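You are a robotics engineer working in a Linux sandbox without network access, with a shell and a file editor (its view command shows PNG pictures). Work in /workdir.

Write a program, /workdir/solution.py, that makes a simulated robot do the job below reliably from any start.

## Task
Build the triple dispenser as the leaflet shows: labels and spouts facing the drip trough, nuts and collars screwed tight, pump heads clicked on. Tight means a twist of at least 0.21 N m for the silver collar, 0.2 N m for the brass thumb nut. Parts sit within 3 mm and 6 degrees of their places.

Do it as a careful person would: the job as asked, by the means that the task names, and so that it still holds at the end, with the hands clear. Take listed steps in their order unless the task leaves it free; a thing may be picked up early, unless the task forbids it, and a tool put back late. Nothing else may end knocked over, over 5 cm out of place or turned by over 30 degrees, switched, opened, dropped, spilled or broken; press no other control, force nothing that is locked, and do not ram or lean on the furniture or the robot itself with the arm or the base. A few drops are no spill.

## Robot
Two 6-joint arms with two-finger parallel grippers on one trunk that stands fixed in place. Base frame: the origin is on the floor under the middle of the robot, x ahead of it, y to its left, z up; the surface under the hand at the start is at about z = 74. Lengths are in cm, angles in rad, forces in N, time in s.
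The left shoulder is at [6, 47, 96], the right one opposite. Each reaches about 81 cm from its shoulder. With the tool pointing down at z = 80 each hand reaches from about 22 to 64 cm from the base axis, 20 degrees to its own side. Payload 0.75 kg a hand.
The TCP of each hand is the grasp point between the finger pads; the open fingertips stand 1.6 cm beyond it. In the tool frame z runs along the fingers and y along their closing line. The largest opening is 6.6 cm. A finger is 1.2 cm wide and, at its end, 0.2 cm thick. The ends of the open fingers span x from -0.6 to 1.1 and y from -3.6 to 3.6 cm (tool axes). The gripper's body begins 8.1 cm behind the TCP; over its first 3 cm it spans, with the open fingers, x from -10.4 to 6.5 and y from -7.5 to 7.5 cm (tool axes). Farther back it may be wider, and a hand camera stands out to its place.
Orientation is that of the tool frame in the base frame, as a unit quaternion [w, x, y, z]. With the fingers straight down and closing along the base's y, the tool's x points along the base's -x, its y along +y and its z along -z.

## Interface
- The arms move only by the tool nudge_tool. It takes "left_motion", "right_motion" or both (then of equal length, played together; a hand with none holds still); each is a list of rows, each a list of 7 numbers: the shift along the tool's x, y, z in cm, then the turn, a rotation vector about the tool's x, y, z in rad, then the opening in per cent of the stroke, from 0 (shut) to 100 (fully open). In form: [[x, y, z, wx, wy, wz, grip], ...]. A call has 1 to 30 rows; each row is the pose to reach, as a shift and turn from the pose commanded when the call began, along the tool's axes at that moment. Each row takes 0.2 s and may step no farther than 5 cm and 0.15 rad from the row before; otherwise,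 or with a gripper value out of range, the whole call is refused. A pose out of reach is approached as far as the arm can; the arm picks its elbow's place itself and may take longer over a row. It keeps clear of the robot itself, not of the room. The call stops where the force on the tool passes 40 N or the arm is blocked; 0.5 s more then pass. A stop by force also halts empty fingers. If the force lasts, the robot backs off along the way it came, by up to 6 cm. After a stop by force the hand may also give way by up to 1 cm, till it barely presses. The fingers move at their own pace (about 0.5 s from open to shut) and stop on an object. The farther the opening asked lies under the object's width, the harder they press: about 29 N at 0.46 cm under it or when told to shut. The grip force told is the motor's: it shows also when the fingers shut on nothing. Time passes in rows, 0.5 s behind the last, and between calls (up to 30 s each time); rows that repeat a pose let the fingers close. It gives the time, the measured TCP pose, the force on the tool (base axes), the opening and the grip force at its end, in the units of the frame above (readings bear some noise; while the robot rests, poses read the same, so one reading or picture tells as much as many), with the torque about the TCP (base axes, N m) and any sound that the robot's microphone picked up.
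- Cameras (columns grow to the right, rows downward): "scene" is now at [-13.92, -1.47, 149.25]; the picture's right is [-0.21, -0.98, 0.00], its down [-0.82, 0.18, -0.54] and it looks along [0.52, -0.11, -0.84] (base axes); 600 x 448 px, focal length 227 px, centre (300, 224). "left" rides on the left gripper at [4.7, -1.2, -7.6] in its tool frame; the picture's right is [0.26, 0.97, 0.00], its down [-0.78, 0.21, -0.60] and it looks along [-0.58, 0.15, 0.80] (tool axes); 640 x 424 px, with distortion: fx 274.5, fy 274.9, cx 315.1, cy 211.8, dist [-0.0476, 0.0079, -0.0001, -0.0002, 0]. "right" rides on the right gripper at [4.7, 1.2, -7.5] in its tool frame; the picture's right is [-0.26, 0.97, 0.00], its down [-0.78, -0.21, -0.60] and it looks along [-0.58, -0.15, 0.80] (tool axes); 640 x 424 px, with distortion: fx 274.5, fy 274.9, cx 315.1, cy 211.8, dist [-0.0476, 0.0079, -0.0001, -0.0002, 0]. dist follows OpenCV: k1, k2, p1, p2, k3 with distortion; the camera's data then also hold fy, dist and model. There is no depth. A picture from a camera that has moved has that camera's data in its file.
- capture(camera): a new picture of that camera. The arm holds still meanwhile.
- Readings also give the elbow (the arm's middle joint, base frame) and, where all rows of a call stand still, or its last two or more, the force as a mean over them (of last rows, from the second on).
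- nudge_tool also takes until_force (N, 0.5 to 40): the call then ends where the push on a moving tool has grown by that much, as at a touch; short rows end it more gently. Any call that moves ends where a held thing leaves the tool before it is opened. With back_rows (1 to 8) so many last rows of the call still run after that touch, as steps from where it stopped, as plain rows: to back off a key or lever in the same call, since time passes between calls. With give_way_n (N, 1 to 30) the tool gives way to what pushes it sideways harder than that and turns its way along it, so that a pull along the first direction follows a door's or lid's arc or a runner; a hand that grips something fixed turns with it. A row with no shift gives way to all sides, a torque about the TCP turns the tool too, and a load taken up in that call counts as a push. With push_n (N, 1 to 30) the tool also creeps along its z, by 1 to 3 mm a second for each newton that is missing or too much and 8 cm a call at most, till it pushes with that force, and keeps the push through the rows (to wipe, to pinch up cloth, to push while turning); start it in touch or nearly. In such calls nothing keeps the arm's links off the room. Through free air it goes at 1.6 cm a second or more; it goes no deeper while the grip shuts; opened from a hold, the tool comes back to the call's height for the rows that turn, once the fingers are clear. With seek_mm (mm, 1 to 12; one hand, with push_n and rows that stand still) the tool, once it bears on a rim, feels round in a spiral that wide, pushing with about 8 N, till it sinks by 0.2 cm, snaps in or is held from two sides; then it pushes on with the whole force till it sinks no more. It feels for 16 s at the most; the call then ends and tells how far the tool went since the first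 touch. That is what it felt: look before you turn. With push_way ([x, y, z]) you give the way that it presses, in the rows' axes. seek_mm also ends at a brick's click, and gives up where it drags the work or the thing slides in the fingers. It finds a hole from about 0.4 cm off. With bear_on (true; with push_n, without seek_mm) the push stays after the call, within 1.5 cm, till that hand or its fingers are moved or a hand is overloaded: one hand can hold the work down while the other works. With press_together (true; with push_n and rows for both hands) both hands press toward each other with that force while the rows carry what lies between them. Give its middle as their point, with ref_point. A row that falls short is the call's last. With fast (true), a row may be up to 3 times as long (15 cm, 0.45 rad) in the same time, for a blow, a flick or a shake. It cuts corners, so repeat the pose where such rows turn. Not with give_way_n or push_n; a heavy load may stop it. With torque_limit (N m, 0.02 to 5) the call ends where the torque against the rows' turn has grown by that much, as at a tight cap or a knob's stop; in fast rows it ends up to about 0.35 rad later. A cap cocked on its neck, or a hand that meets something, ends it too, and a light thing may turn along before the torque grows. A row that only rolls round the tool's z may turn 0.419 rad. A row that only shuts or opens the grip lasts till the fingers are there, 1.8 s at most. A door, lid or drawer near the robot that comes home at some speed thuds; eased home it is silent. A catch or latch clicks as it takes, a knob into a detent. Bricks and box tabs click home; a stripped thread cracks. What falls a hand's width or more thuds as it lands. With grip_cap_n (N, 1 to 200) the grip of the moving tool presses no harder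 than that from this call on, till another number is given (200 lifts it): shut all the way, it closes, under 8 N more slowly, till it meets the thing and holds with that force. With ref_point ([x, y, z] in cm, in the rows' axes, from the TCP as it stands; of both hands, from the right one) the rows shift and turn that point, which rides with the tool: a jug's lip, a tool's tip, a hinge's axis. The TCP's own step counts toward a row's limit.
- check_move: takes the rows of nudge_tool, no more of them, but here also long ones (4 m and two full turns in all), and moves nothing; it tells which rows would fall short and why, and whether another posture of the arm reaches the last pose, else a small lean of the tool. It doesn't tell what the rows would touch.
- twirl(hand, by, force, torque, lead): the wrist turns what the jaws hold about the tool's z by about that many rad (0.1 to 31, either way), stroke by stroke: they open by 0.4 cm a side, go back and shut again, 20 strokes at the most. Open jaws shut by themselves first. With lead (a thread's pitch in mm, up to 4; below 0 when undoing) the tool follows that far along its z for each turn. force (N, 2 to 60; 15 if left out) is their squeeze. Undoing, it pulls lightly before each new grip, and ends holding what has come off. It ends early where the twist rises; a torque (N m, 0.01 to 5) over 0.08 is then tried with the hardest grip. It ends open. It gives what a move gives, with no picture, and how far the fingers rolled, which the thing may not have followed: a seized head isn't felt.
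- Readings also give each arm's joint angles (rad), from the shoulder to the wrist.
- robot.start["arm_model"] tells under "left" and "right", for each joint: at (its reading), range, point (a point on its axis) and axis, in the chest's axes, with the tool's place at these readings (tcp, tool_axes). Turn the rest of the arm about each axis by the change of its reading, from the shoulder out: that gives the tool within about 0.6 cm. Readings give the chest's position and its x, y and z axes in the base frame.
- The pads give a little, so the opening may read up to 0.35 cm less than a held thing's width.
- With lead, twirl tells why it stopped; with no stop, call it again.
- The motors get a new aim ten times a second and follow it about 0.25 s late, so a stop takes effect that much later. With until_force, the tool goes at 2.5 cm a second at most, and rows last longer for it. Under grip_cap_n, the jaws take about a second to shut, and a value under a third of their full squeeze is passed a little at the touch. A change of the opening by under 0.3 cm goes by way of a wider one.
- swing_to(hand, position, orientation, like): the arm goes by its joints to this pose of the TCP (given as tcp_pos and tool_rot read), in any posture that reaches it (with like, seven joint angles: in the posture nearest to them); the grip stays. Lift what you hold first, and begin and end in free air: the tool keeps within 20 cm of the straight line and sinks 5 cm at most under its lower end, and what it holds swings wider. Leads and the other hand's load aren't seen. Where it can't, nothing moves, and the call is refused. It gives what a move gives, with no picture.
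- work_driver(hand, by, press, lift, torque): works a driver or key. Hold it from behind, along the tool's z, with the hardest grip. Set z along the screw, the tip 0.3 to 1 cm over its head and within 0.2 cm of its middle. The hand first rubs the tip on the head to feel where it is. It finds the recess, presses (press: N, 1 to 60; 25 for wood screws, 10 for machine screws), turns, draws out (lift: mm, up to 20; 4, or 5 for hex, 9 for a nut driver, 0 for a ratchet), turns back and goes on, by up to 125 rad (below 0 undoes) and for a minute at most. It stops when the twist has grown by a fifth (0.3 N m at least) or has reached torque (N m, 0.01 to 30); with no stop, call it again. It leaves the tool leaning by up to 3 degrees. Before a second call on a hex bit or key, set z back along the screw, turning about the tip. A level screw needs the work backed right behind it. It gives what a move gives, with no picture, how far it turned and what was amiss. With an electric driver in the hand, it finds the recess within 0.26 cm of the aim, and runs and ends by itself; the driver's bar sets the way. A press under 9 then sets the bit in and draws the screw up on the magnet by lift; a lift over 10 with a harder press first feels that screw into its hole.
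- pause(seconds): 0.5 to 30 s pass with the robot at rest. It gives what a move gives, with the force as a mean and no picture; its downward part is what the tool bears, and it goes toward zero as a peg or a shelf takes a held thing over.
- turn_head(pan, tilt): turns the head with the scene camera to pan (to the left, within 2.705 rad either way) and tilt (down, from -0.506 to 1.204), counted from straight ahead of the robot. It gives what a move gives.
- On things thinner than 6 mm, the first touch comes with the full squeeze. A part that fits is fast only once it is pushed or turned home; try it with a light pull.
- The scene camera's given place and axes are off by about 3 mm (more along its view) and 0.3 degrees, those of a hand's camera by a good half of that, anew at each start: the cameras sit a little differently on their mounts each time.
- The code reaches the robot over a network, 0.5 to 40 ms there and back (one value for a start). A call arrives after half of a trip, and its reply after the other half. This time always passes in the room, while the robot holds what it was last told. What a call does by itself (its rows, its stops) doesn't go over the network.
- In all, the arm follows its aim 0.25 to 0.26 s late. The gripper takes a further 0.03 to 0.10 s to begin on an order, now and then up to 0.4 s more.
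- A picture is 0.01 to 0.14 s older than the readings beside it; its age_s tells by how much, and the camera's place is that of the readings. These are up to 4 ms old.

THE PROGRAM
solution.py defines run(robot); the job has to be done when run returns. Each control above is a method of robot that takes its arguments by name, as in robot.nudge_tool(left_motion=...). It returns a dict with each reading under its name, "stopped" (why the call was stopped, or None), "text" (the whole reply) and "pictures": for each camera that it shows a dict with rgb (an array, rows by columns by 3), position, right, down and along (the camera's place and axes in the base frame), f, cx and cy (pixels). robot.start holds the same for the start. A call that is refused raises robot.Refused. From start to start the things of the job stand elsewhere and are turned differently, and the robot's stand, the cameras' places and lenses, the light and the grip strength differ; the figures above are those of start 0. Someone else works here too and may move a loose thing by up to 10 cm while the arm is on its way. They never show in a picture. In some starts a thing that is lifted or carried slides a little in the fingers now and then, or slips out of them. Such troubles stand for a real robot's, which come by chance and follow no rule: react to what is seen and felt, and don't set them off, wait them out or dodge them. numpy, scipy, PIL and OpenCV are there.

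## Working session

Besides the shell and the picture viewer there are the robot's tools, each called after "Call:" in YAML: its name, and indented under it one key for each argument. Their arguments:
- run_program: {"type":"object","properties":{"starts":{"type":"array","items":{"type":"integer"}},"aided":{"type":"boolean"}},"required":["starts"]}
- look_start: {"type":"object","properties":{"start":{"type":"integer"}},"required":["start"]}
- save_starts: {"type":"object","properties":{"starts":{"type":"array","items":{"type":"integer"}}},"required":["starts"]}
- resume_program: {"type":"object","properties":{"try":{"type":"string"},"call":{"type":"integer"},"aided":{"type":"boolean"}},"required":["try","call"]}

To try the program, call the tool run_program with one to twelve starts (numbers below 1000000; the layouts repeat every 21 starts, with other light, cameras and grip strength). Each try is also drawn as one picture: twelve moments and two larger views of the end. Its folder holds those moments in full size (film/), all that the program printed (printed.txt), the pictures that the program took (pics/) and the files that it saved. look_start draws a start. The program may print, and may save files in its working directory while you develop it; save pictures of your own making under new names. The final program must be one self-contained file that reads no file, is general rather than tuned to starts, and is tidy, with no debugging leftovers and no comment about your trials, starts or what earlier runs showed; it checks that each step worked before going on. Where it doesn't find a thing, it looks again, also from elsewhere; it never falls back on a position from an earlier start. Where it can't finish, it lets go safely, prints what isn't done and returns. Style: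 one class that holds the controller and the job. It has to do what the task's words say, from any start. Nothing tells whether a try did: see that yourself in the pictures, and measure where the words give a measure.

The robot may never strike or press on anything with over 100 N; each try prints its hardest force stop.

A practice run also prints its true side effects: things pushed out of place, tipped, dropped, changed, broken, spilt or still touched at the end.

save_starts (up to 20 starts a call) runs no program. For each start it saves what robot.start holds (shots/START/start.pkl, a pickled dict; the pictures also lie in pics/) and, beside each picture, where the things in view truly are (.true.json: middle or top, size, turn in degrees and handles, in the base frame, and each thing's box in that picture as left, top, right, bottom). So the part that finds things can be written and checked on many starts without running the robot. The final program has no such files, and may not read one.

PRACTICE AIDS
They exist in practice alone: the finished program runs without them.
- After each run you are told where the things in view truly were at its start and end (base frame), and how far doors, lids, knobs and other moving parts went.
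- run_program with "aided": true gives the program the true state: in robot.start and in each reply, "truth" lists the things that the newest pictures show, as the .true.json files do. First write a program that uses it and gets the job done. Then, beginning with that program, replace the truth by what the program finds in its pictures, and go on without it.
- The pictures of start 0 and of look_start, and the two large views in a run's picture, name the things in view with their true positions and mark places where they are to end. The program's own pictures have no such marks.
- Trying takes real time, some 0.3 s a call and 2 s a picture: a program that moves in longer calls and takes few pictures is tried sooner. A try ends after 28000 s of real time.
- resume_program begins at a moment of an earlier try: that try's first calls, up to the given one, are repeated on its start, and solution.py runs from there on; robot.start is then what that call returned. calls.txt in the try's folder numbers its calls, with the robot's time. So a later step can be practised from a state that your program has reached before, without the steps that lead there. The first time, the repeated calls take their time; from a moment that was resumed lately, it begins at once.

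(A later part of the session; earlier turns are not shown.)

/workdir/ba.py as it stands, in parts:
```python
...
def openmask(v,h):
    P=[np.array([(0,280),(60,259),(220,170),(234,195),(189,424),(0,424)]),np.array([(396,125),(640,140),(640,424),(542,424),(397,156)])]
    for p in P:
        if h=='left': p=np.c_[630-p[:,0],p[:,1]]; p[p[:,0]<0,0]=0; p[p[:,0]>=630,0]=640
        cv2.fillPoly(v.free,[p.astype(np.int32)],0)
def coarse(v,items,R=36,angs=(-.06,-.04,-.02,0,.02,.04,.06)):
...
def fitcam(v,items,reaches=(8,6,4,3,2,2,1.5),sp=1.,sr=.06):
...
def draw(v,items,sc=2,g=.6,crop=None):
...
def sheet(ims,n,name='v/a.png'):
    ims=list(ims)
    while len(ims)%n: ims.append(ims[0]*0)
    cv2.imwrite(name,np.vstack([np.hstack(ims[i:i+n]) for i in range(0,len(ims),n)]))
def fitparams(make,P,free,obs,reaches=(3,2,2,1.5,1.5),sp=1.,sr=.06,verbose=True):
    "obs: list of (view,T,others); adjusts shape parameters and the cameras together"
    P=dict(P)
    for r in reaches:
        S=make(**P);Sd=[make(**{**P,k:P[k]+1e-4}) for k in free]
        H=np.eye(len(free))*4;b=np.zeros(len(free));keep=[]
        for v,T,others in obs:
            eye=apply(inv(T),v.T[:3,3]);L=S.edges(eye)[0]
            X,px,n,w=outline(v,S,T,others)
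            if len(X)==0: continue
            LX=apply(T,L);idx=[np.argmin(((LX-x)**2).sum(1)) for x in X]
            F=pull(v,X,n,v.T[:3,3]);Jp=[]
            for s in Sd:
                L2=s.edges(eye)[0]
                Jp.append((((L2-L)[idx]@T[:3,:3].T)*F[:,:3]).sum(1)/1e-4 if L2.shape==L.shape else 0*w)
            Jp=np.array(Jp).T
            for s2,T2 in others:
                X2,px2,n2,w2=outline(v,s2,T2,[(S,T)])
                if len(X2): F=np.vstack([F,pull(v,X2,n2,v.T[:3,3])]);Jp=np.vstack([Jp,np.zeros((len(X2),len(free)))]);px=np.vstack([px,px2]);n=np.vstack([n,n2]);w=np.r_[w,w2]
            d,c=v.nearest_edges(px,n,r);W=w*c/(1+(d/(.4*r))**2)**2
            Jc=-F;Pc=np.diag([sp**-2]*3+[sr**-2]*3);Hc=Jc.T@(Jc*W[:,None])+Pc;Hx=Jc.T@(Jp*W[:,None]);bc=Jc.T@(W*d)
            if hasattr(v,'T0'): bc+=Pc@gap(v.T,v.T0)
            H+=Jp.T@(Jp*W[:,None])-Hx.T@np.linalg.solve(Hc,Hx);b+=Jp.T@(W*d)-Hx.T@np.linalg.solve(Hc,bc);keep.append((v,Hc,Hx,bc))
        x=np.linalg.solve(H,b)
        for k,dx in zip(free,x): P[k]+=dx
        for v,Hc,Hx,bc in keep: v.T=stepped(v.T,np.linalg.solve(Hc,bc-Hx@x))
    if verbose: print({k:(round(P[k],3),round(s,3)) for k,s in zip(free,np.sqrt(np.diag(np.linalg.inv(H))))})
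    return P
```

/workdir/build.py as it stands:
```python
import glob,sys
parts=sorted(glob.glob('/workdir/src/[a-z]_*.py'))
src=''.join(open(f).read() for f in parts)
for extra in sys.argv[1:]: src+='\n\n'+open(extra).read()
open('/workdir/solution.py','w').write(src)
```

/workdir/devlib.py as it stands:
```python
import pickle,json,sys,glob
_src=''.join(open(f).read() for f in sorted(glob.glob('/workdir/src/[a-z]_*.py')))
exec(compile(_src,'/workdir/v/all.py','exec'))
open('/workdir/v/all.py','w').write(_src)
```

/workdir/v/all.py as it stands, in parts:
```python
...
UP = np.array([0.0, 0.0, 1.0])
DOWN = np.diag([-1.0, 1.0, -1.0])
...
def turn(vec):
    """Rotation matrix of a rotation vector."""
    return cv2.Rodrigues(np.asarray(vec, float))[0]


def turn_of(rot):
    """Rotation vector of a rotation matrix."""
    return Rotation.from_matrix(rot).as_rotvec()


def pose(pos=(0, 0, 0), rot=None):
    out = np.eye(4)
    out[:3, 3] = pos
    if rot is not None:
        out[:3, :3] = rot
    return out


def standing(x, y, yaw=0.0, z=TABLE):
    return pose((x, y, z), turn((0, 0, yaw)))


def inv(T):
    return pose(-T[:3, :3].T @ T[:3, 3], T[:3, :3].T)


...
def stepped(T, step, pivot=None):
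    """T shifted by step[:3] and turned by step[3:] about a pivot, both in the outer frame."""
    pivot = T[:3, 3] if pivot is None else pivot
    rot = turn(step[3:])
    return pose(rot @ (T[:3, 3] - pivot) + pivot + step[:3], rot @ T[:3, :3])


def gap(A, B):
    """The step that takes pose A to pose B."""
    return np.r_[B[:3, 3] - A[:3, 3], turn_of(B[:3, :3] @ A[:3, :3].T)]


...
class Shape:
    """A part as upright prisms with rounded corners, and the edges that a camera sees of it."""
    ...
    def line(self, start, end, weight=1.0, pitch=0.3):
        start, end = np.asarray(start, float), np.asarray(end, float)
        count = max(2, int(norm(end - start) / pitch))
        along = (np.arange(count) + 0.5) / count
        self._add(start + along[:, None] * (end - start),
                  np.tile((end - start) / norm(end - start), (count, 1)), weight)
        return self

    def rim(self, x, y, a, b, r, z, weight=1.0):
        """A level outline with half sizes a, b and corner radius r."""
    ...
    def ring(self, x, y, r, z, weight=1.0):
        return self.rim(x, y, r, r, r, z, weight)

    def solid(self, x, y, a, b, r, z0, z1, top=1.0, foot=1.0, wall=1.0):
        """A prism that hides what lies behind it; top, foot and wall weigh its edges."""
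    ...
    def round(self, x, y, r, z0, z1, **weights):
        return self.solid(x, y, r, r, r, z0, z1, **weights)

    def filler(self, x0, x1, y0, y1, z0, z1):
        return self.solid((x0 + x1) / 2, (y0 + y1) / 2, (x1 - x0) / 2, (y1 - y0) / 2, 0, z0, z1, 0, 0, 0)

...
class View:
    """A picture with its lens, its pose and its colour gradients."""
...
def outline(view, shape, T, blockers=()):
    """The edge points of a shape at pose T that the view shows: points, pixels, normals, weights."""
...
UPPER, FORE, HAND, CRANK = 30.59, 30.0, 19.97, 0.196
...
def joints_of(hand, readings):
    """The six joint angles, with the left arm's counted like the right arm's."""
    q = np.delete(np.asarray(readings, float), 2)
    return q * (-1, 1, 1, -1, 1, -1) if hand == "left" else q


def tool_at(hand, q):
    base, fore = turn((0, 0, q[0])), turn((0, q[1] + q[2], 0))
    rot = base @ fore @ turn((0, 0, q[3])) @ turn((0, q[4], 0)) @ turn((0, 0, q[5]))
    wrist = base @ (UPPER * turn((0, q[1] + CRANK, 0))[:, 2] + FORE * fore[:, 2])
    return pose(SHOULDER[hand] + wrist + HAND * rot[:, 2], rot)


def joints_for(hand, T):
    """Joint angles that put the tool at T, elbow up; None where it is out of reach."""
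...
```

View /workdir/v/a.png

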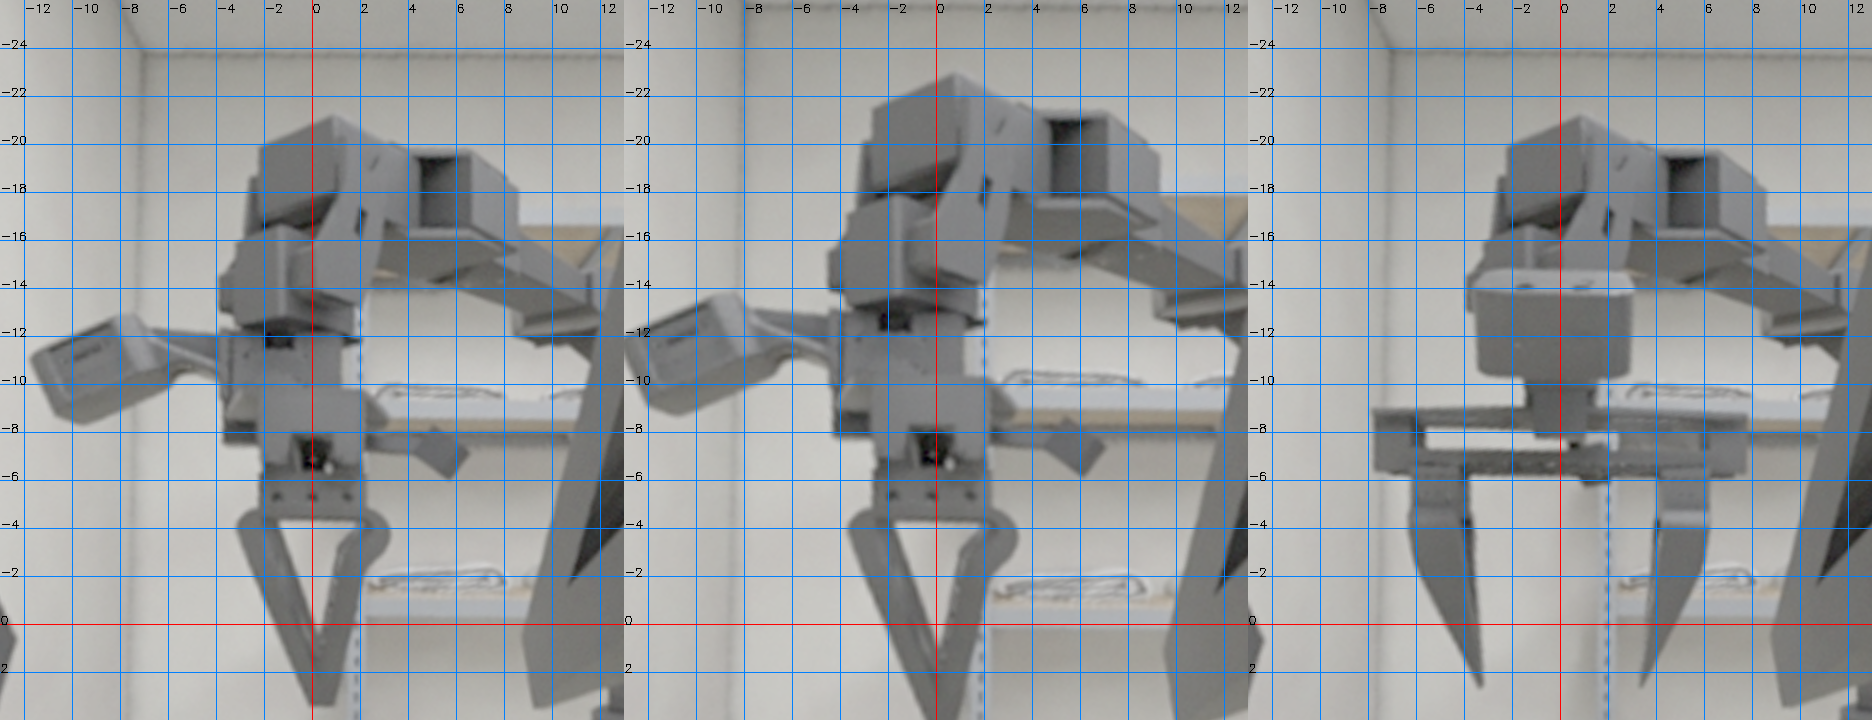

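```bash
cd /workdir
cat > t4.py <<'E'
from ba import *
import inspect
from t1shapes import *
st,log=pickle.load(open('runs/004_start0/log.pkl','rb'))
def view(i):
    l=log[i];v=View(l['pic']);openmask(v,l['h']);v.i=i;tcp=np.array(l['r'][l['h']+'_tcp_pos'])
    v.T=stepped(v.T,np.r_[0.15,-.1,-.27,np.radians([-.7,.2,2.9])] if l['h']=='right' else np.r_[-.1,.05,0,np.radians([-1.4,1.6,-.5])],tcp);v.T0=v.T.copy()
    return v
r=np.radians
def D(f): return {k:v.default for k,v in inspect.signature(f).parameters.items()}
RACK=(rack(),standing(43.5,-12.2,r(-90)))
jobs=dict(
 trough=(trough,[(i,standing(30.8,-12.3,r(-87))) for i in (5,6,8,16,17,18,19,22,43)],['A','B','H','w','fz']),
 grid=(grid,[(i,standing(31.3,-33.9,r(-106))) for i in (19,20,21,22,35,16,23)],['B','H','kx','kr','top','s0','sp','sw','sb']),
 bottle=(bottle,[(i,standing(41.1,8,r(-99))) for i in (38,39,40,41,42,43,44,5,18)]+[(i,standing(43.3,37.8,r(-125))) for i in (36,37,46)],['A','r','H','nr','ni','top','nz','la','l0','l1']),
 sleeve=(sleeve,[(i,standing(47.5,24.7)) for i in (46,47,40,36)],['R','ri']),
 nut=(nut,[(i,standing(27.6,6.6)) for i in (44,43,41,6)]+[(i,standing(53,8.6)) for i in (41,39,8,42)],['R','ri','H']),
 collar=(collar,[(i,standing(44.2,-39.4)) for i in (1,3,14,22,20)]+[(i,standing(42.3,-53.8)) for i in (27,28)],['R','ri']),
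 head=(head,[(i,standing(32.5+.6,-52.5+1.59,r(-21))) for i in (19,23,24,25,26,21)],['R','w','z0','z1','L']),
 bar=(bar,[(i,standing(63,-7,r(-89),75.4)) for i in (0,1,5,6,8,15,16,39,41,42)],['B','R','r','rx']),
 pump=(pump,[(i,standing(54.9,-41.4,0,75.1)) for i in (30,31,32,33,34)],['fr','fz','br','bz','sr']),
 stand=(stand,[(i,standing(54.9,-41.4,r(86))) for i in (30,31,32,33,34,35,20,21,14)],['A','B','z0','z1','a','b','h']),
)
ims=[]
for name in sys.argv[1:]:
    f,L,free=jobs[name];P=D(f);obs=[]
    for i,T in L:
        v=view(i);oth=[RACK] if len(outline(v,*RACK)[0])>300 else []
        if name=='pump': oth=[(stand(),standing(54.9,-41.4,r(86)))]
        if name=='stand': oth=[(pump(),standing(54.9,-41.4,0,75.1))]
        it=[(f(**P),T)]+oth;coarse(v,it,R=14,angs=(0,));print(i,np.round(fitcam(v,it,sp=.4,sr=.008),2).tolist(),end=' ');obs.append((v,T,oth))
    print(name);P=fitparams(f,P,free,obs,(5,4,3,3,2,2,2,1.5,1.5),sp=.4,sr=.008)
    for v,T,_ in obs[:4] if name not in ('bottle','trough') else obs[2:6]:
        S=f(**P);px=outline(v,S,T)[1];sc=min(470/np.ptp(px[:,0]),330/np.ptp(px[:,1]),5)*.9
        ims.append(draw(v,[(S,T)],sc,.7,(480,340)))
sheet(ims,4)
E
cat > t1shapes.py <<'E'
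from devlib import *
def rack(A=14.8,B=6.25,H=1.87,py=2.24,pa=2.71,pb=2.71,sp=7.0,pz=.53,ty=-3.46,ta=10.12,tb=1.92,tz=.53,rx=12.8,ry=2.25,rr=.39,top=12.35):
    s=Shape()
    s.filler(-A,A,-B,B,0,min(pz,tz))
    for y0,y1 in ((-B,ty-tb),(ty+tb,py-pb),(py+pb,B)): s.filler(-A,A,y0,y1,0,H)
    for x0,x1 in ((-A,-sp-pa),(-sp+pa,-pa),(pa,sp-pa),(sp+pa,A)): s.filler(x0,x1,ty+tb,B,0,H)
    for x0,x1 in ((-A,-ta),(ta,A)): s.filler(x0,x1,-B,B,0,H)
    s.rim(0,0,A,B,0,H).rim(0,0,A,B,0,0.0)
    s.rim(0,ty,ta,tb,0,H).rim(0,ty,ta,tb,0,tz,.5)
    for k in (-1,0,1): s.rim(k*sp,py,pa,pb,0,H).rim(k*sp,py,pa,pb,0,pz,.5)
    for k in (-1,1): s.round(k*rx,ry,rr,H,top,foot=0)
    return s
def trough(A=10.,B=1.8,H=2.55,w=.3,fz=.3):
    s=Shape()
    for k in (-1,1): s.filler(-A+.2,A-.2,*sorted((k*B,k*(B-w))),0,H).filler(*sorted((k*A,k*(A-w))),-B+.2,B-.2,0,H)
    s.filler(-A+.2,A-.2,-B,B,0,fz)
    s.rim(0,0,A,B,.4,H).rim(0,0,A,B,.4,.05).rim(0,0,A-w,B-w,.1,H).rim(0,0,A-w,B-w,.1,fz,.3)
    s.walls.append((0,0,A,B,.4,0,H,1));return s
def grid(A=9.5,B=1.4,H=2.0,kx=3.5,kr=.8,top=3.4,s0=7.,sp=.8,sw=.2,sb=1.):
    s=Shape().solid(0,0,A,B,0,H-.2,H,foot=0,wall=0)
    for k in (-1,1): s.round(k*kx,0,kr,H,top,foot=.3)
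    for g in (-1,0,1):
        for j in range(-2,3):
            for e in (-1,1): s.line((g*s0+j*sp+e*sw,-sb,H),(g*s0+j*sp+e*sw,sb,H),.3);s.line((g*s0+j*sp-.1,e*sb,H),(g*s0+j*sp+.1,e*sb,H),.3)
    return s
def bottle(A=2.6,r=.5,H=9.2,nr=1.25,ni=.95,top=12.6,nz=10.2,la=2.,l0=2.,l1=7.):
    s=Shape().solid(0,0,A,A,r,0,H).round(0,0,nr,nz,top).ring(0,0,ni,top).solid(0,0,1.8,1.8,.5,H,H+.4,0,0,0)
    for k in (-1,1): s.line((k*la,-A,l0),(k*la,-A,l1))
    return s.line((-la,-A,l0),(la,-A,l0)).line((-la,-A,l1),(la,-A,l1))
def sleeve(R=1.05,ri=.5,H=8.6): return Shape().round(0,0,R,0,H).ring(0,0,ri,H)
def nut(R=1.3,ri=.42,H=1.4): return Shape().round(0,0,R,0,H).ring(0,0,ri,H)
def collar(R=1.65,ri=.75,H=1.8): return Shape().round(0,0,R,0,H).ring(0,0,ri,H)
def head(R=1.2,H=2.,w=.33,z0=1.3,z1=1.9,L=4.6): return Shape().round(0,0,R,0,H).solid(0,-(L+1)/2,w,(L-1)/2,0,z0,z1)
def bar(A=14.6,B=2.2,R=1.5,r=.5,rx=12.8):
    s=Shape().solid(0,0,A,B,0,0,.5)
    for k in (-1,0,1): s.ring(7*k,0,R,.5)
    return s.ring(rx,0,r,.5).ring(-rx,0,r,.5)
def pump(fr=1.25,fz=9.7,br=.65,bz=11.3,sr=.3,top=12.9): return Shape().round(0,0,fr,fz-.15,fz).round(0,0,br,fz,bz).round(0,0,sr,bz,top)
def stand(A=8.5,B=2.,z0=9.6,z1=10.6,a=8.5,b=3.5,h=.8): return Shape().solid(0,0,A,B,0,z0,z1).solid(0,0,a,b,0,0,h)
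E
sed -i 's/(round(P\[k\],3),round(s,3))/float(round(P[k],2))/' ba.py
python3 t4.py trough grid bottle sleeve nut
```

```text
5 [983.0, 0.87, 0.14] 6 [1101.0, 0.77, 0.27] 8 [1103.0, 0.76, 0.29] 16 [1201.0, 0.89, 0.29] 17 [1059.0, 0.74, 0.28] 18 [1002.0, 0.82, 0.37] 19 [228.0, 0.78, 0.14] 22 [1405.0, 0.85, 0.25] 43 [375.0, 0.89, 0.25] trough
{'A': 9.98, 'B': 1.78, 'H': 2.34, 'w': 0.27, 'fz': -0.01}
19 [458.0, 0.56, 0.82] 20 [436.0, 0.59, 0.7] 21 [446.0, 0.59, 0.89] 22 [1339.0, 0.83, 0.23] 35 [1107.0, 0.88, 0.23] 16 [1140.0, 0.86, 0.26] 23 [248.0, 0.69, 0.43] grid
{'B': 1.38, 'H': 2.01, 'kx': 3.5, 'kr': 0.66, 'top': 3.4, 's0': 7.02, 'sp': 0.8, 'sw': 0.24, 'sb': 0.91}
38 [963.0, 0.78, 0.23] 39 [702.0, 0.69, 0.36] 40 [776.0, 0.7, 0.28] 41 [1225.0, 0.82, 0.28] 42 [860.0, 0.77, 0.27] 43 [301.0, 0.53, 0.77] 44 [138.0, 0.63, 0.25] 5 [1037.0, 0.77, 0.22] 18 [941.0, 0.76, 0.28] 36 [309.0, 0.71, 0.67] 37 [303.0, 0.56, 0.64] 46 [241.0, 0.6, 0.37] bottle
{'A': 2.59, 'r': 0.65, 'H': 8.56, 'nr': 1.22, 'ni': 0.93, 'top': 12.39, 'nz': 10.07, 'la': 2.03, 'l0': 1.6, 'l1': 7.05}
46 [110.0, 0.69, 0.32] 47 [110.0, 0.69, 0.19] 40 [625.0, 0.82, 0.18] 36 [112.0, 0.7, 0.29] sleeve
{'R': 1.09, 'ri': 0.53}
44 [74.0, 0.75, 0.28] 43 [73.0, 0.91, 0.26] 41 [1093.0, 0.85, 0.24] 6 [760.0, 0.78, 0.22] 41 [1093.0, 0.83, 0.24] 39 [492.0, 0.75, 0.21] 8 [765.0, 0.77, 0.21] 42 [631.0, 0.85, 0.13] nut
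{'R': 1.3, 'ri': 0.41, 'H': 1.01}
```

View /workdir/v/a.png

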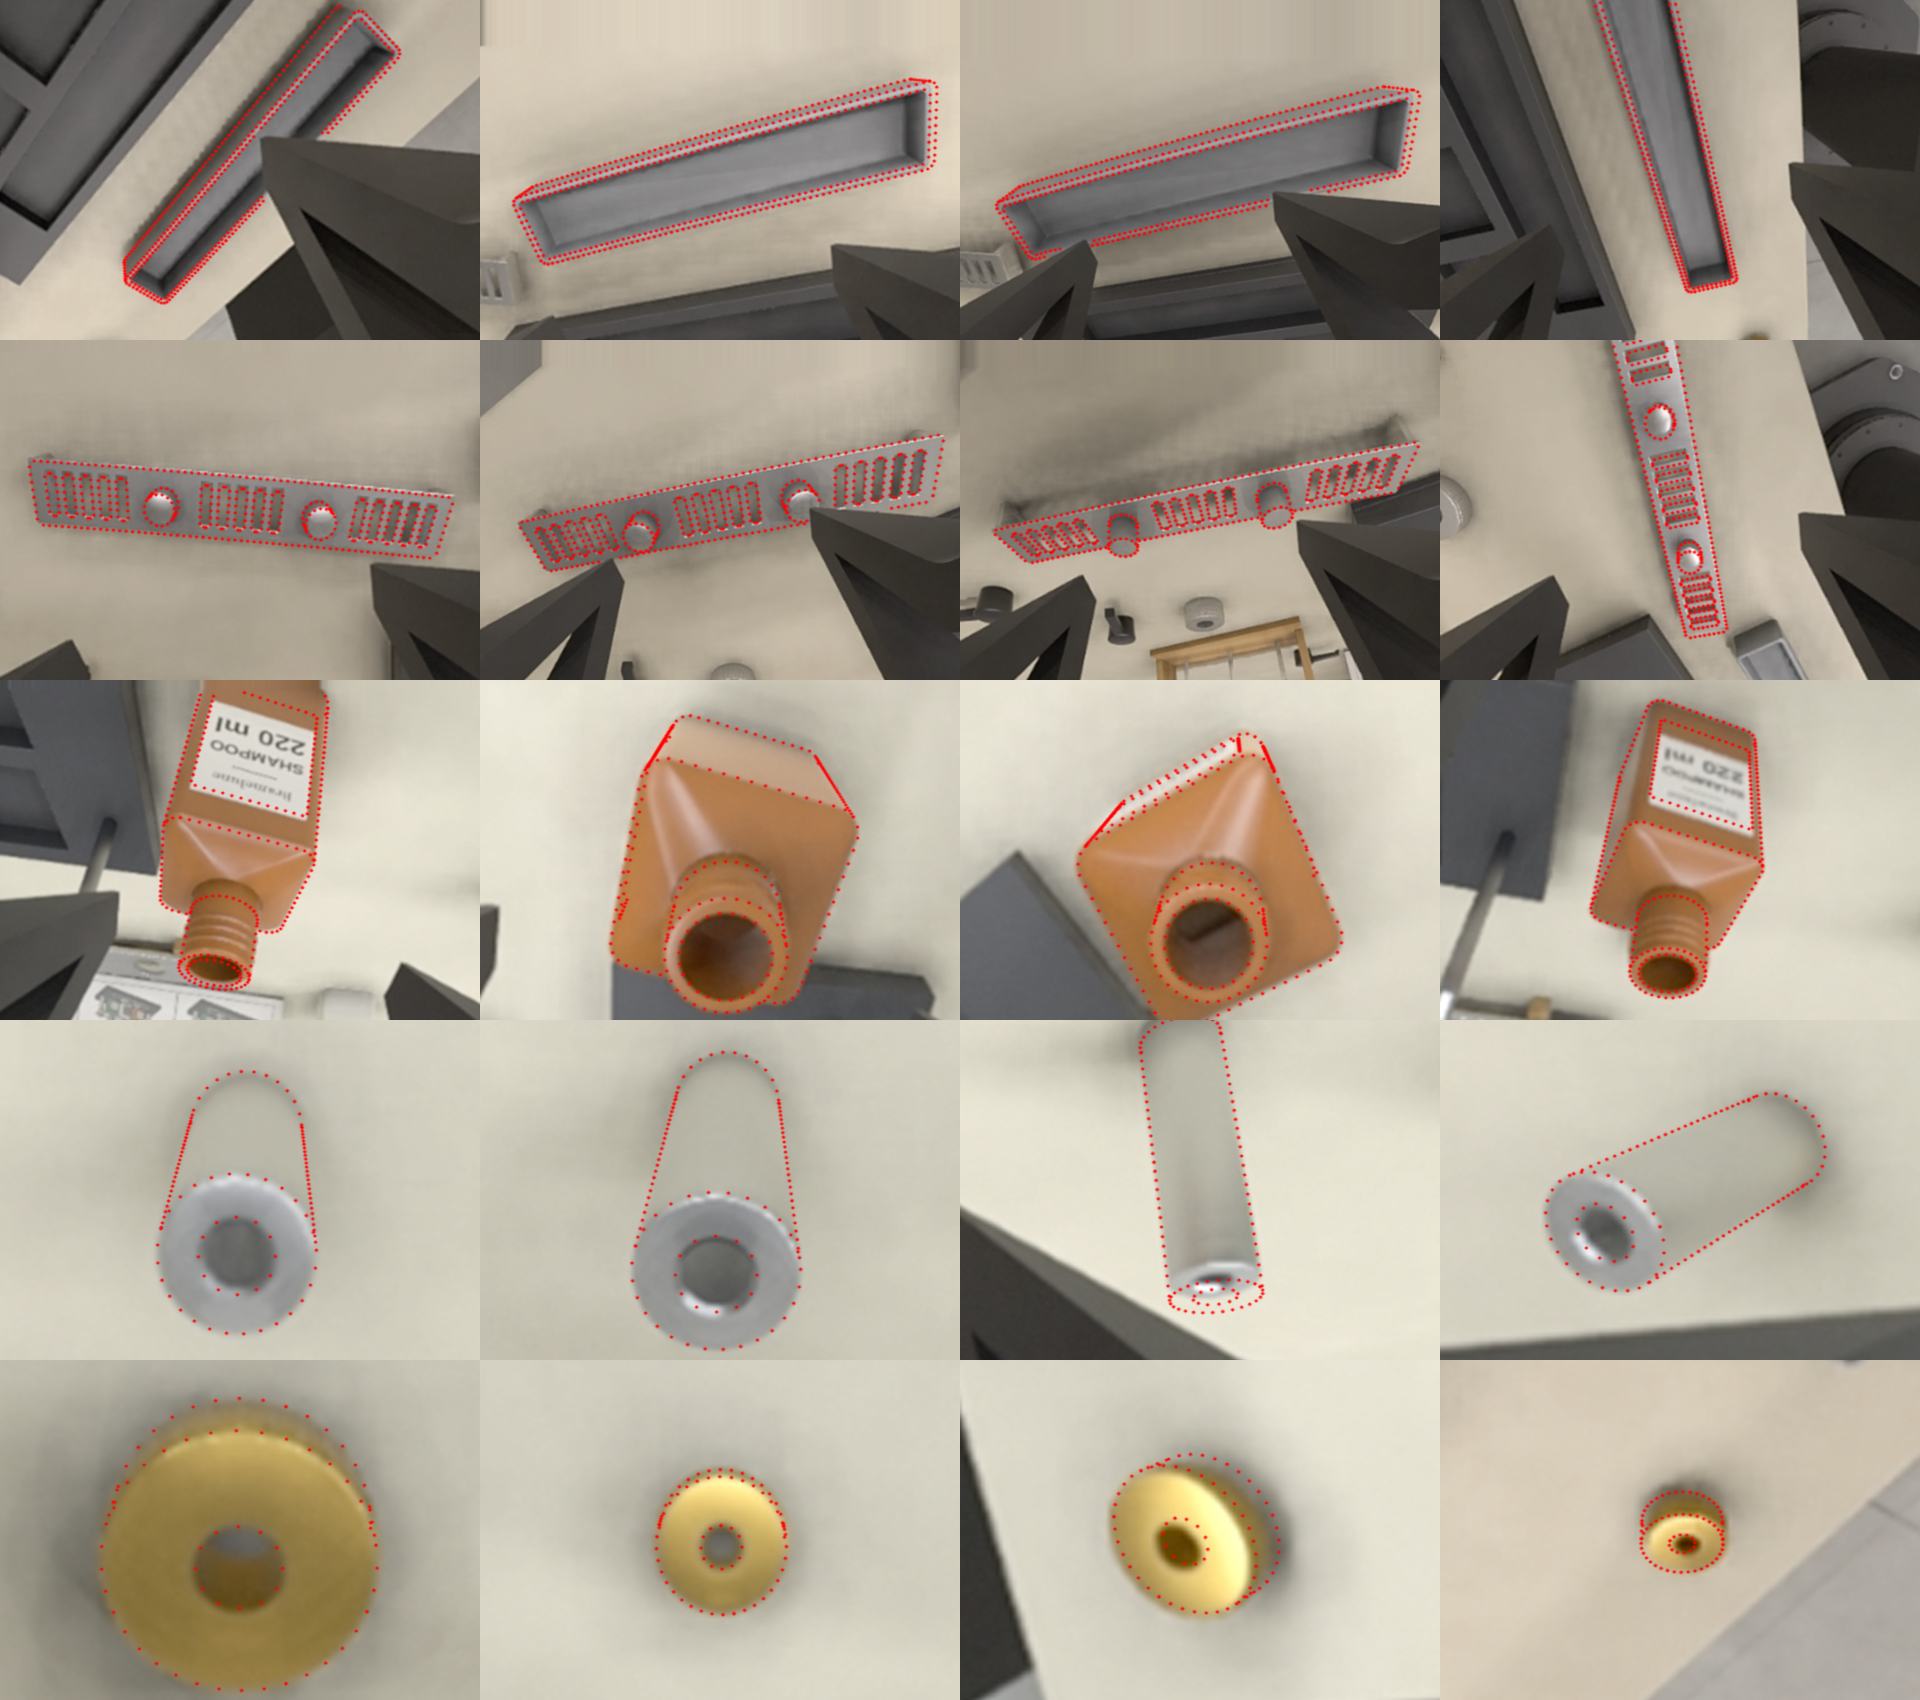

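```bash
cd /workdir; sed -i 's/H=1.87,py=2.24,pa=2.71,pb=2.71,sp=7.0,pz=.53,ty=-3.46,ta=10.12,tb=1.92,tz=.53,rx=12.8,ry=2.25,rr=.39,top=12.35/H=2.1,py=2.24,pa=2.71,pb=2.71,sp=7.0,pz=.75,ty=-3.46,ta=10.12,tb=1.92,tz=.75,rx=12.8,ry=2.25,rr=.39,top=12.5,fz=.22/; s/.rim(0,0,A,B,0,0.0)/.rim(0,0,A,B,0,fz)/' t1shapes.py; python3 t4.py collar head bar stand pump
```

```text
1 [962.0, 0.94, 0.13] 3 [1007.0, 0.92, 0.14] 14 [429.0, 0.89, 0.12] 22 [1047.0, 0.9, 0.13] 20 [100.0, 0.74, 0.24] 27 [97.0, 0.71, 0.34] 28 [98.0, 0.63, 0.43] collar
{'R': 1.67, 'ri': 0.74}
19 [97.0, 0.5, 0.91] 23 [89.0, 0.65, 0.38] 24 [94.0, 0.66, 0.32] 25 [95.0, 0.5, 0.75] 26 [94.0, 0.64, 0.34] 21 [83.0, 0.47, 0.92] head
{'R': 1.21, 'w': 0.37, 'z0': 1.31, 'z1': 1.84, 'L': 4.34}
0 [1344.0, 0.86, 0.15] 1 [1186.0, 0.9, 0.17] 5 [1059.0, 0.81, 0.21] 6 [836.0, 0.8, 0.19] 8 [833.0, 0.79, 0.2] 15 [939.0, 0.83, 0.26] 16 [1127.0, 0.89, 0.23] 39 [675.0, 0.74, 0.29] 41 [1204.0, 0.81, 0.26] 42 [988.0, 0.77, 0.22] bar
{'B': 2.12, 'R': 1.43, 'r': 0.43, 'rx': 12.79}
30 [429.0, 0.7, 0.35] 31 [401.0, 0.63, 0.51] 32 [351.0, 0.53, 0.58] 33 [361.0, 0.54, 0.46] 34 [299.0, 0.82, 0.24] 35 [503.0, 0.68, 0.3] 20 [219.0, 0.84, 0.24] 21 [541.0, 0.57, 0.67] 14 [322.0, 0.57, 0.48] stand
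{'A': 8.5, 'B': 1.99, 'z0': 9.85, 'z1': 10.59, 'a': 8.46, 'b': 3.54, 'h': 0.69}
30 [429.0, 0.7, 0.33] 31 [401.0, 0.63, 0.51] 32 [351.0, 0.53, 0.58] 33 [361.0, 0.54, 0.46] 34 [299.0, 0.83, 0.22] pump
{'fr': 1.24, 'fz': 9.73, 'br': 0.69, 'bz': 11.11, 'sr': 0.32}
```

View /workdir/v/a.png

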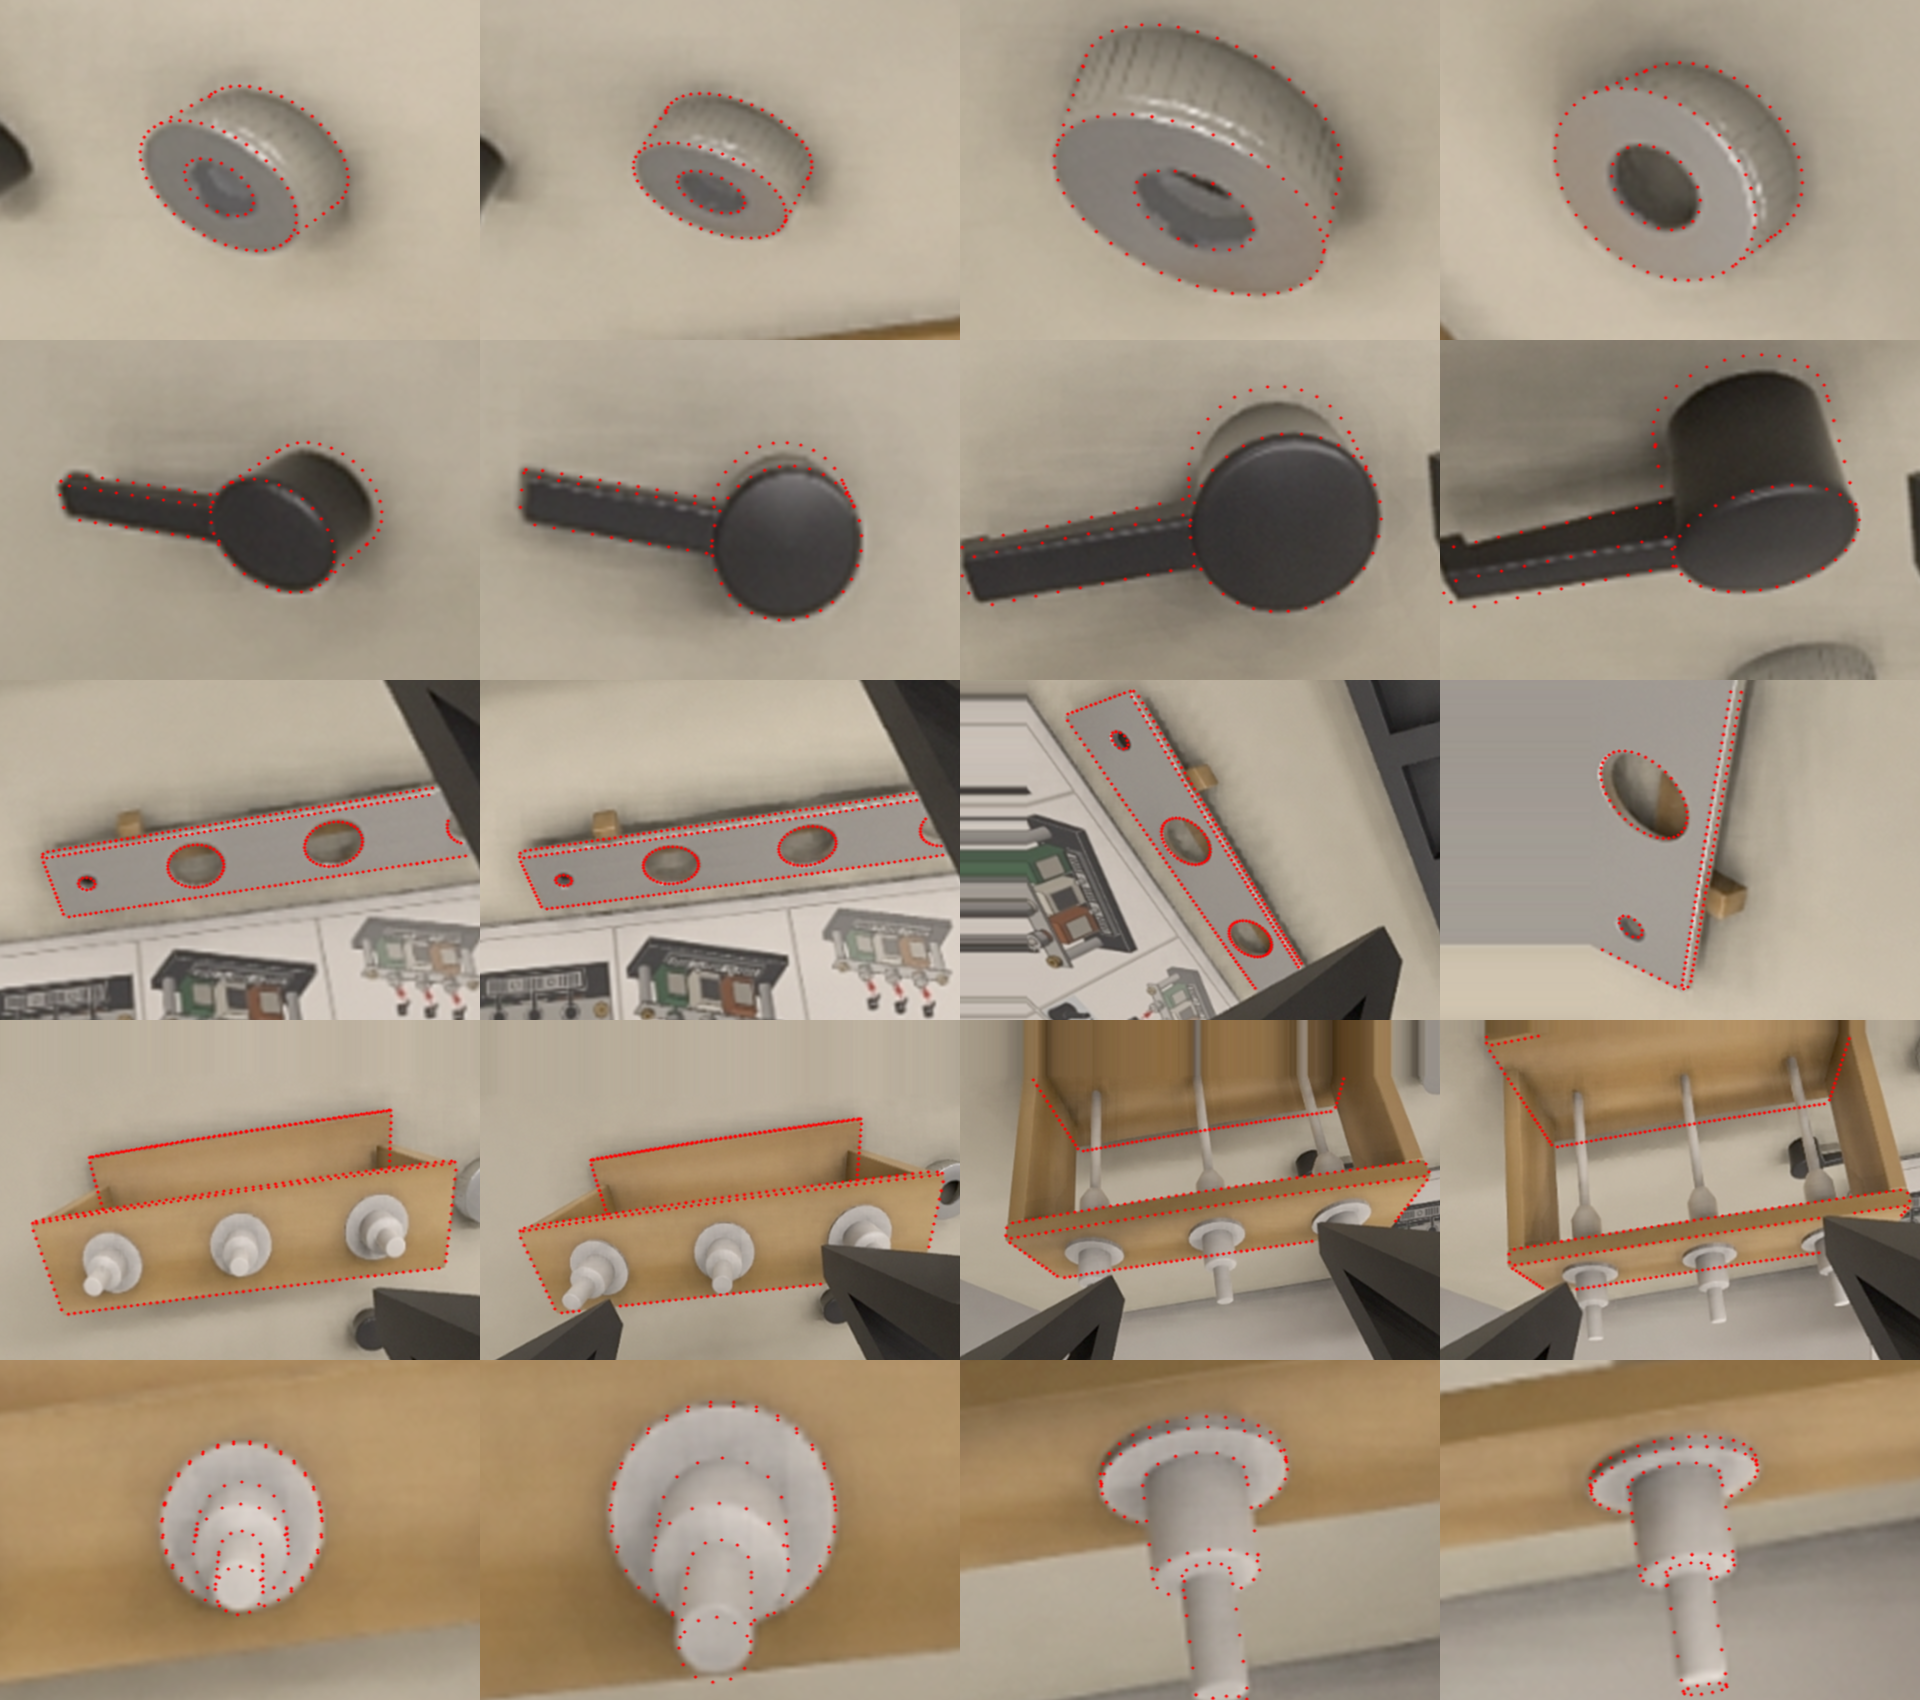

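```bash
cd /workdir
cat > t5.py <<'E'
from ba import *
from t1shapes import *
np.set_printoptions(precision=2,suppress=True,linewidth=200)
st,log=pickle.load(open('runs/004_start0/log.pkl','rb'))
T=standing(43.5,-12.2,-np.pi/2);D=[]
for i in list(range(0,19))+[22,34,35]:
    l=log[i];v=View(l['pic']);openmask(v,l['h']);T0=v.T.copy();it=[(rack(),T)];coarse(v,it);fitcam(v,it,(8,6,4,3,2,2,1.5,1.5,1.5))
    q=joints_of('right',l['r']['right_joint angles']);tool=tool_at('right',q)
    g=gap(tool,v.T@inv(T0)@tool);D.append((q,tool,g,T0))
def jac(q):
    T=tool_at('right',q);return np.array([gap(T,tool_at('right',q+1e-5*e))/1e-5 for e in np.eye(6)]).T
def skew(a): return np.array([[0,-a[2],a[1]],[a[2],0,-a[0]],[-a[1],a[0],0]])
def feats(q,T,kind):
    R=T[:3,:3];F=[np.vstack([R,np.zeros((3,3))])*.2]   # mount shift
    F.append(np.vstack([np.eye(3),np.zeros((3,3))])*.1)
    F.append(np.r_[np.cross(UP,T[:3,3]-[43.5,-12,0]),UP][:,None]*.01)
    if 'j' in kind: F.append(jac(q)*.03)
    if 'c' in kind: F.append(np.vstack([np.zeros((3,3)),np.eye(3)])*.04)
    if 't' in kind: F.append(np.vstack([np.zeros((3,3)),R])*.04)
    if 'g' in kind:
        J=jac(q);F.append(J[:,[1,2,4]]*[np.sin(q[1]+CRANK),np.sin(q[1]+q[2]),np.sin(q[1]+q[2]+q[4])]*.02)
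    if 'l' in kind:
        for k in range(5): F.append(np.diag([.3]*3+[.01]*3)*(q[k]-[.7,.5,1.2,0,1.4][k]))
    return np.hstack(F)
W=np.array([1/.03]*3+[1/.002]*3)
for kind in ('c','t','j','jg','jc','jct','jcg','cl','jcgl'):
    A=[feats(q,T,kind)*W[:,None] for q,T,g,_ in D];b=[g*W for q,T,g,_ in D];E=[]
    for i in range(len(D)):
        Ai=np.vstack(A[:i]+A[i+1:]);bi=np.concatenate(b[:i]+b[i+1:]);x=np.linalg.solve(Ai.T@Ai+np.eye(Ai.shape[1]),Ai.T@bi);E.append((b[i]-A[i]@x)/W)
    E=np.array(E);print(kind,np.sqrt((E**2).mean(0))*([10]*3+[57.3]*3))
    if kind in('j','jg'): print(x[:7],x[7:13]*.03*57.3,x[13:])
E
python3 t5.py
```

```text
c [0.64 0.55 0.61 0.3  0.3  0.25]
t [0.68 0.52 0.61 0.65 0.39 0.3 ]
j [0.62 0.37 0.53 0.18 0.24 0.13]
[0.   1.14 1.18 1.36 1.07 2.35 0.73] [ 0.01 -0.17  0.32 -0.69  0.13 -2.27] []
jg [0.68 0.34 0.63 0.18 0.23 0.12]
[-0.01  1.13  1.06  1.38  1.09  2.21  0.72] [ 0.   -0.14  0.32 -0.68  0.11 -2.28] [-0.04  0.02 -0.5 ]
jc [0.76 0.33 0.43 0.11 0.18 0.03]
jct [0.76 0.33 0.43 0.07 0.17 0.04]
jcg [0.77 0.38 0.46 0.11 0.18 0.02]
cl [0.71 0.24 0.36 0.16 0.24 0.06]
jcgl [0.91 0.29 0.49 0.11 0.22 0.03]
```

```bash
cd /workdir; cat > exp/fric2.py <<'E'
import pickle,time
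def quat(R):
    x,y,z,w=Rotation.from_matrix(R).as_quat(); return [float(w),float(x),float(y),float(z)]
def run(robot):
    log=[];cmd={};t0=time.time()
    def rec(tag,r):
        for h in cmd: log.append(dict(h=h,tag=tag,cmd=cmd[h].copy(),r={k:v for k,v in r.items() if k not in('pictures','truth','text')}))
    def swing(h,T):
        r=robot.swing_to(hand=h,position=T[:3,3].tolist(),orientation=quat(T[:3,:3]));cmd[h]=T.copy();rec('swing',r)
    def goj(q,tag,hold=0):
        n=int(np.ceil(max(np.abs(q-joints_for('right',cmd['right'])).max()/.045,1)));mv={}
        for h in ('left','right'):
            qq=q*(-1,1,1,-1,1,-1) if h=='left' else q
            q0=joints_for(h,cmd[h]);rows=[]
            for k in list(range(1,n+1))+[n]*hold:
                T=tool_at(h,q0+(qq-q0)*k/n);D=inv(cmd[h])@T;rows.append([*map(float,D[:3,3]),*map(float,turn_of(D[:3,:3])),100])
            cmd[h]=T;mv[h+'_motion']=rows
        rec(tag,robot.nudge_tool(**mv))
    def P(r,z,tilt,side=0): return joints_for('right',pose((6+r,-47,z),turn((np.radians(side),0,0))@turn((0,-np.radians(tilt),0))@DOWN))
    swing('left',pose((40,47,105),DOWN));swing('right',pose((40,-47,105),DOWN))
    rng=np.random.default_rng(0)
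    goj(P(45,95,0),'far')
    for k in range(10): goj(P(45,95,0),'still')
    for k in range(4): rec('pause',robot.pause(seconds=1))
    for s in (1,-1):
        for k in range(22): goj(joints_for('right',cmd['right'])+s*np.array([.001,.002,-.002,.001,.001,.001]),'creep')
    for r,z,t,sd in [(45,95,0,0),(35,95,0,0),(25,95,0,0),(28,103,0,0),(40,105,0,0),(50,100,0,0),(53,94,0,0),(56,93,0,0),(58,95,15,0),(50,95,25,0),(62,95,25,0),(66,98,40,0),(55,100,40,0),(45,98,20,25),(38,98,-20,0),(25,100,0,0)]:
        q=P(r,z,t,sd);goj(q,'far')
        for k in range(5):
            sg=rng.choice([-1,1],6) if k%2==0 else -sg
            goj(q+sg*[.015,.035,.035,.02,.02,.02],'rand',hold=1)
    for r,z,t,sd in [(25,82,0,0),(20,80,0,0)]:
        q=P(r,z,t,sd);q[0]=-.5;goj(P(25,98,0)+[-.5,0,0,0,0,0],'far');goj(q,'far')
        for k in range(5):
            sg=rng.choice([-1,1],6) if k%2==0 else -sg
            goj(q+sg*[.015,.035,.035,.02,.02,.02],'rand',hold=1)
    pickle.dump(log,open('mv.pkl','wb'));print(time.time()-t0)
E
python3 build.py exp/fric2.py
```

```text
(no output)
```

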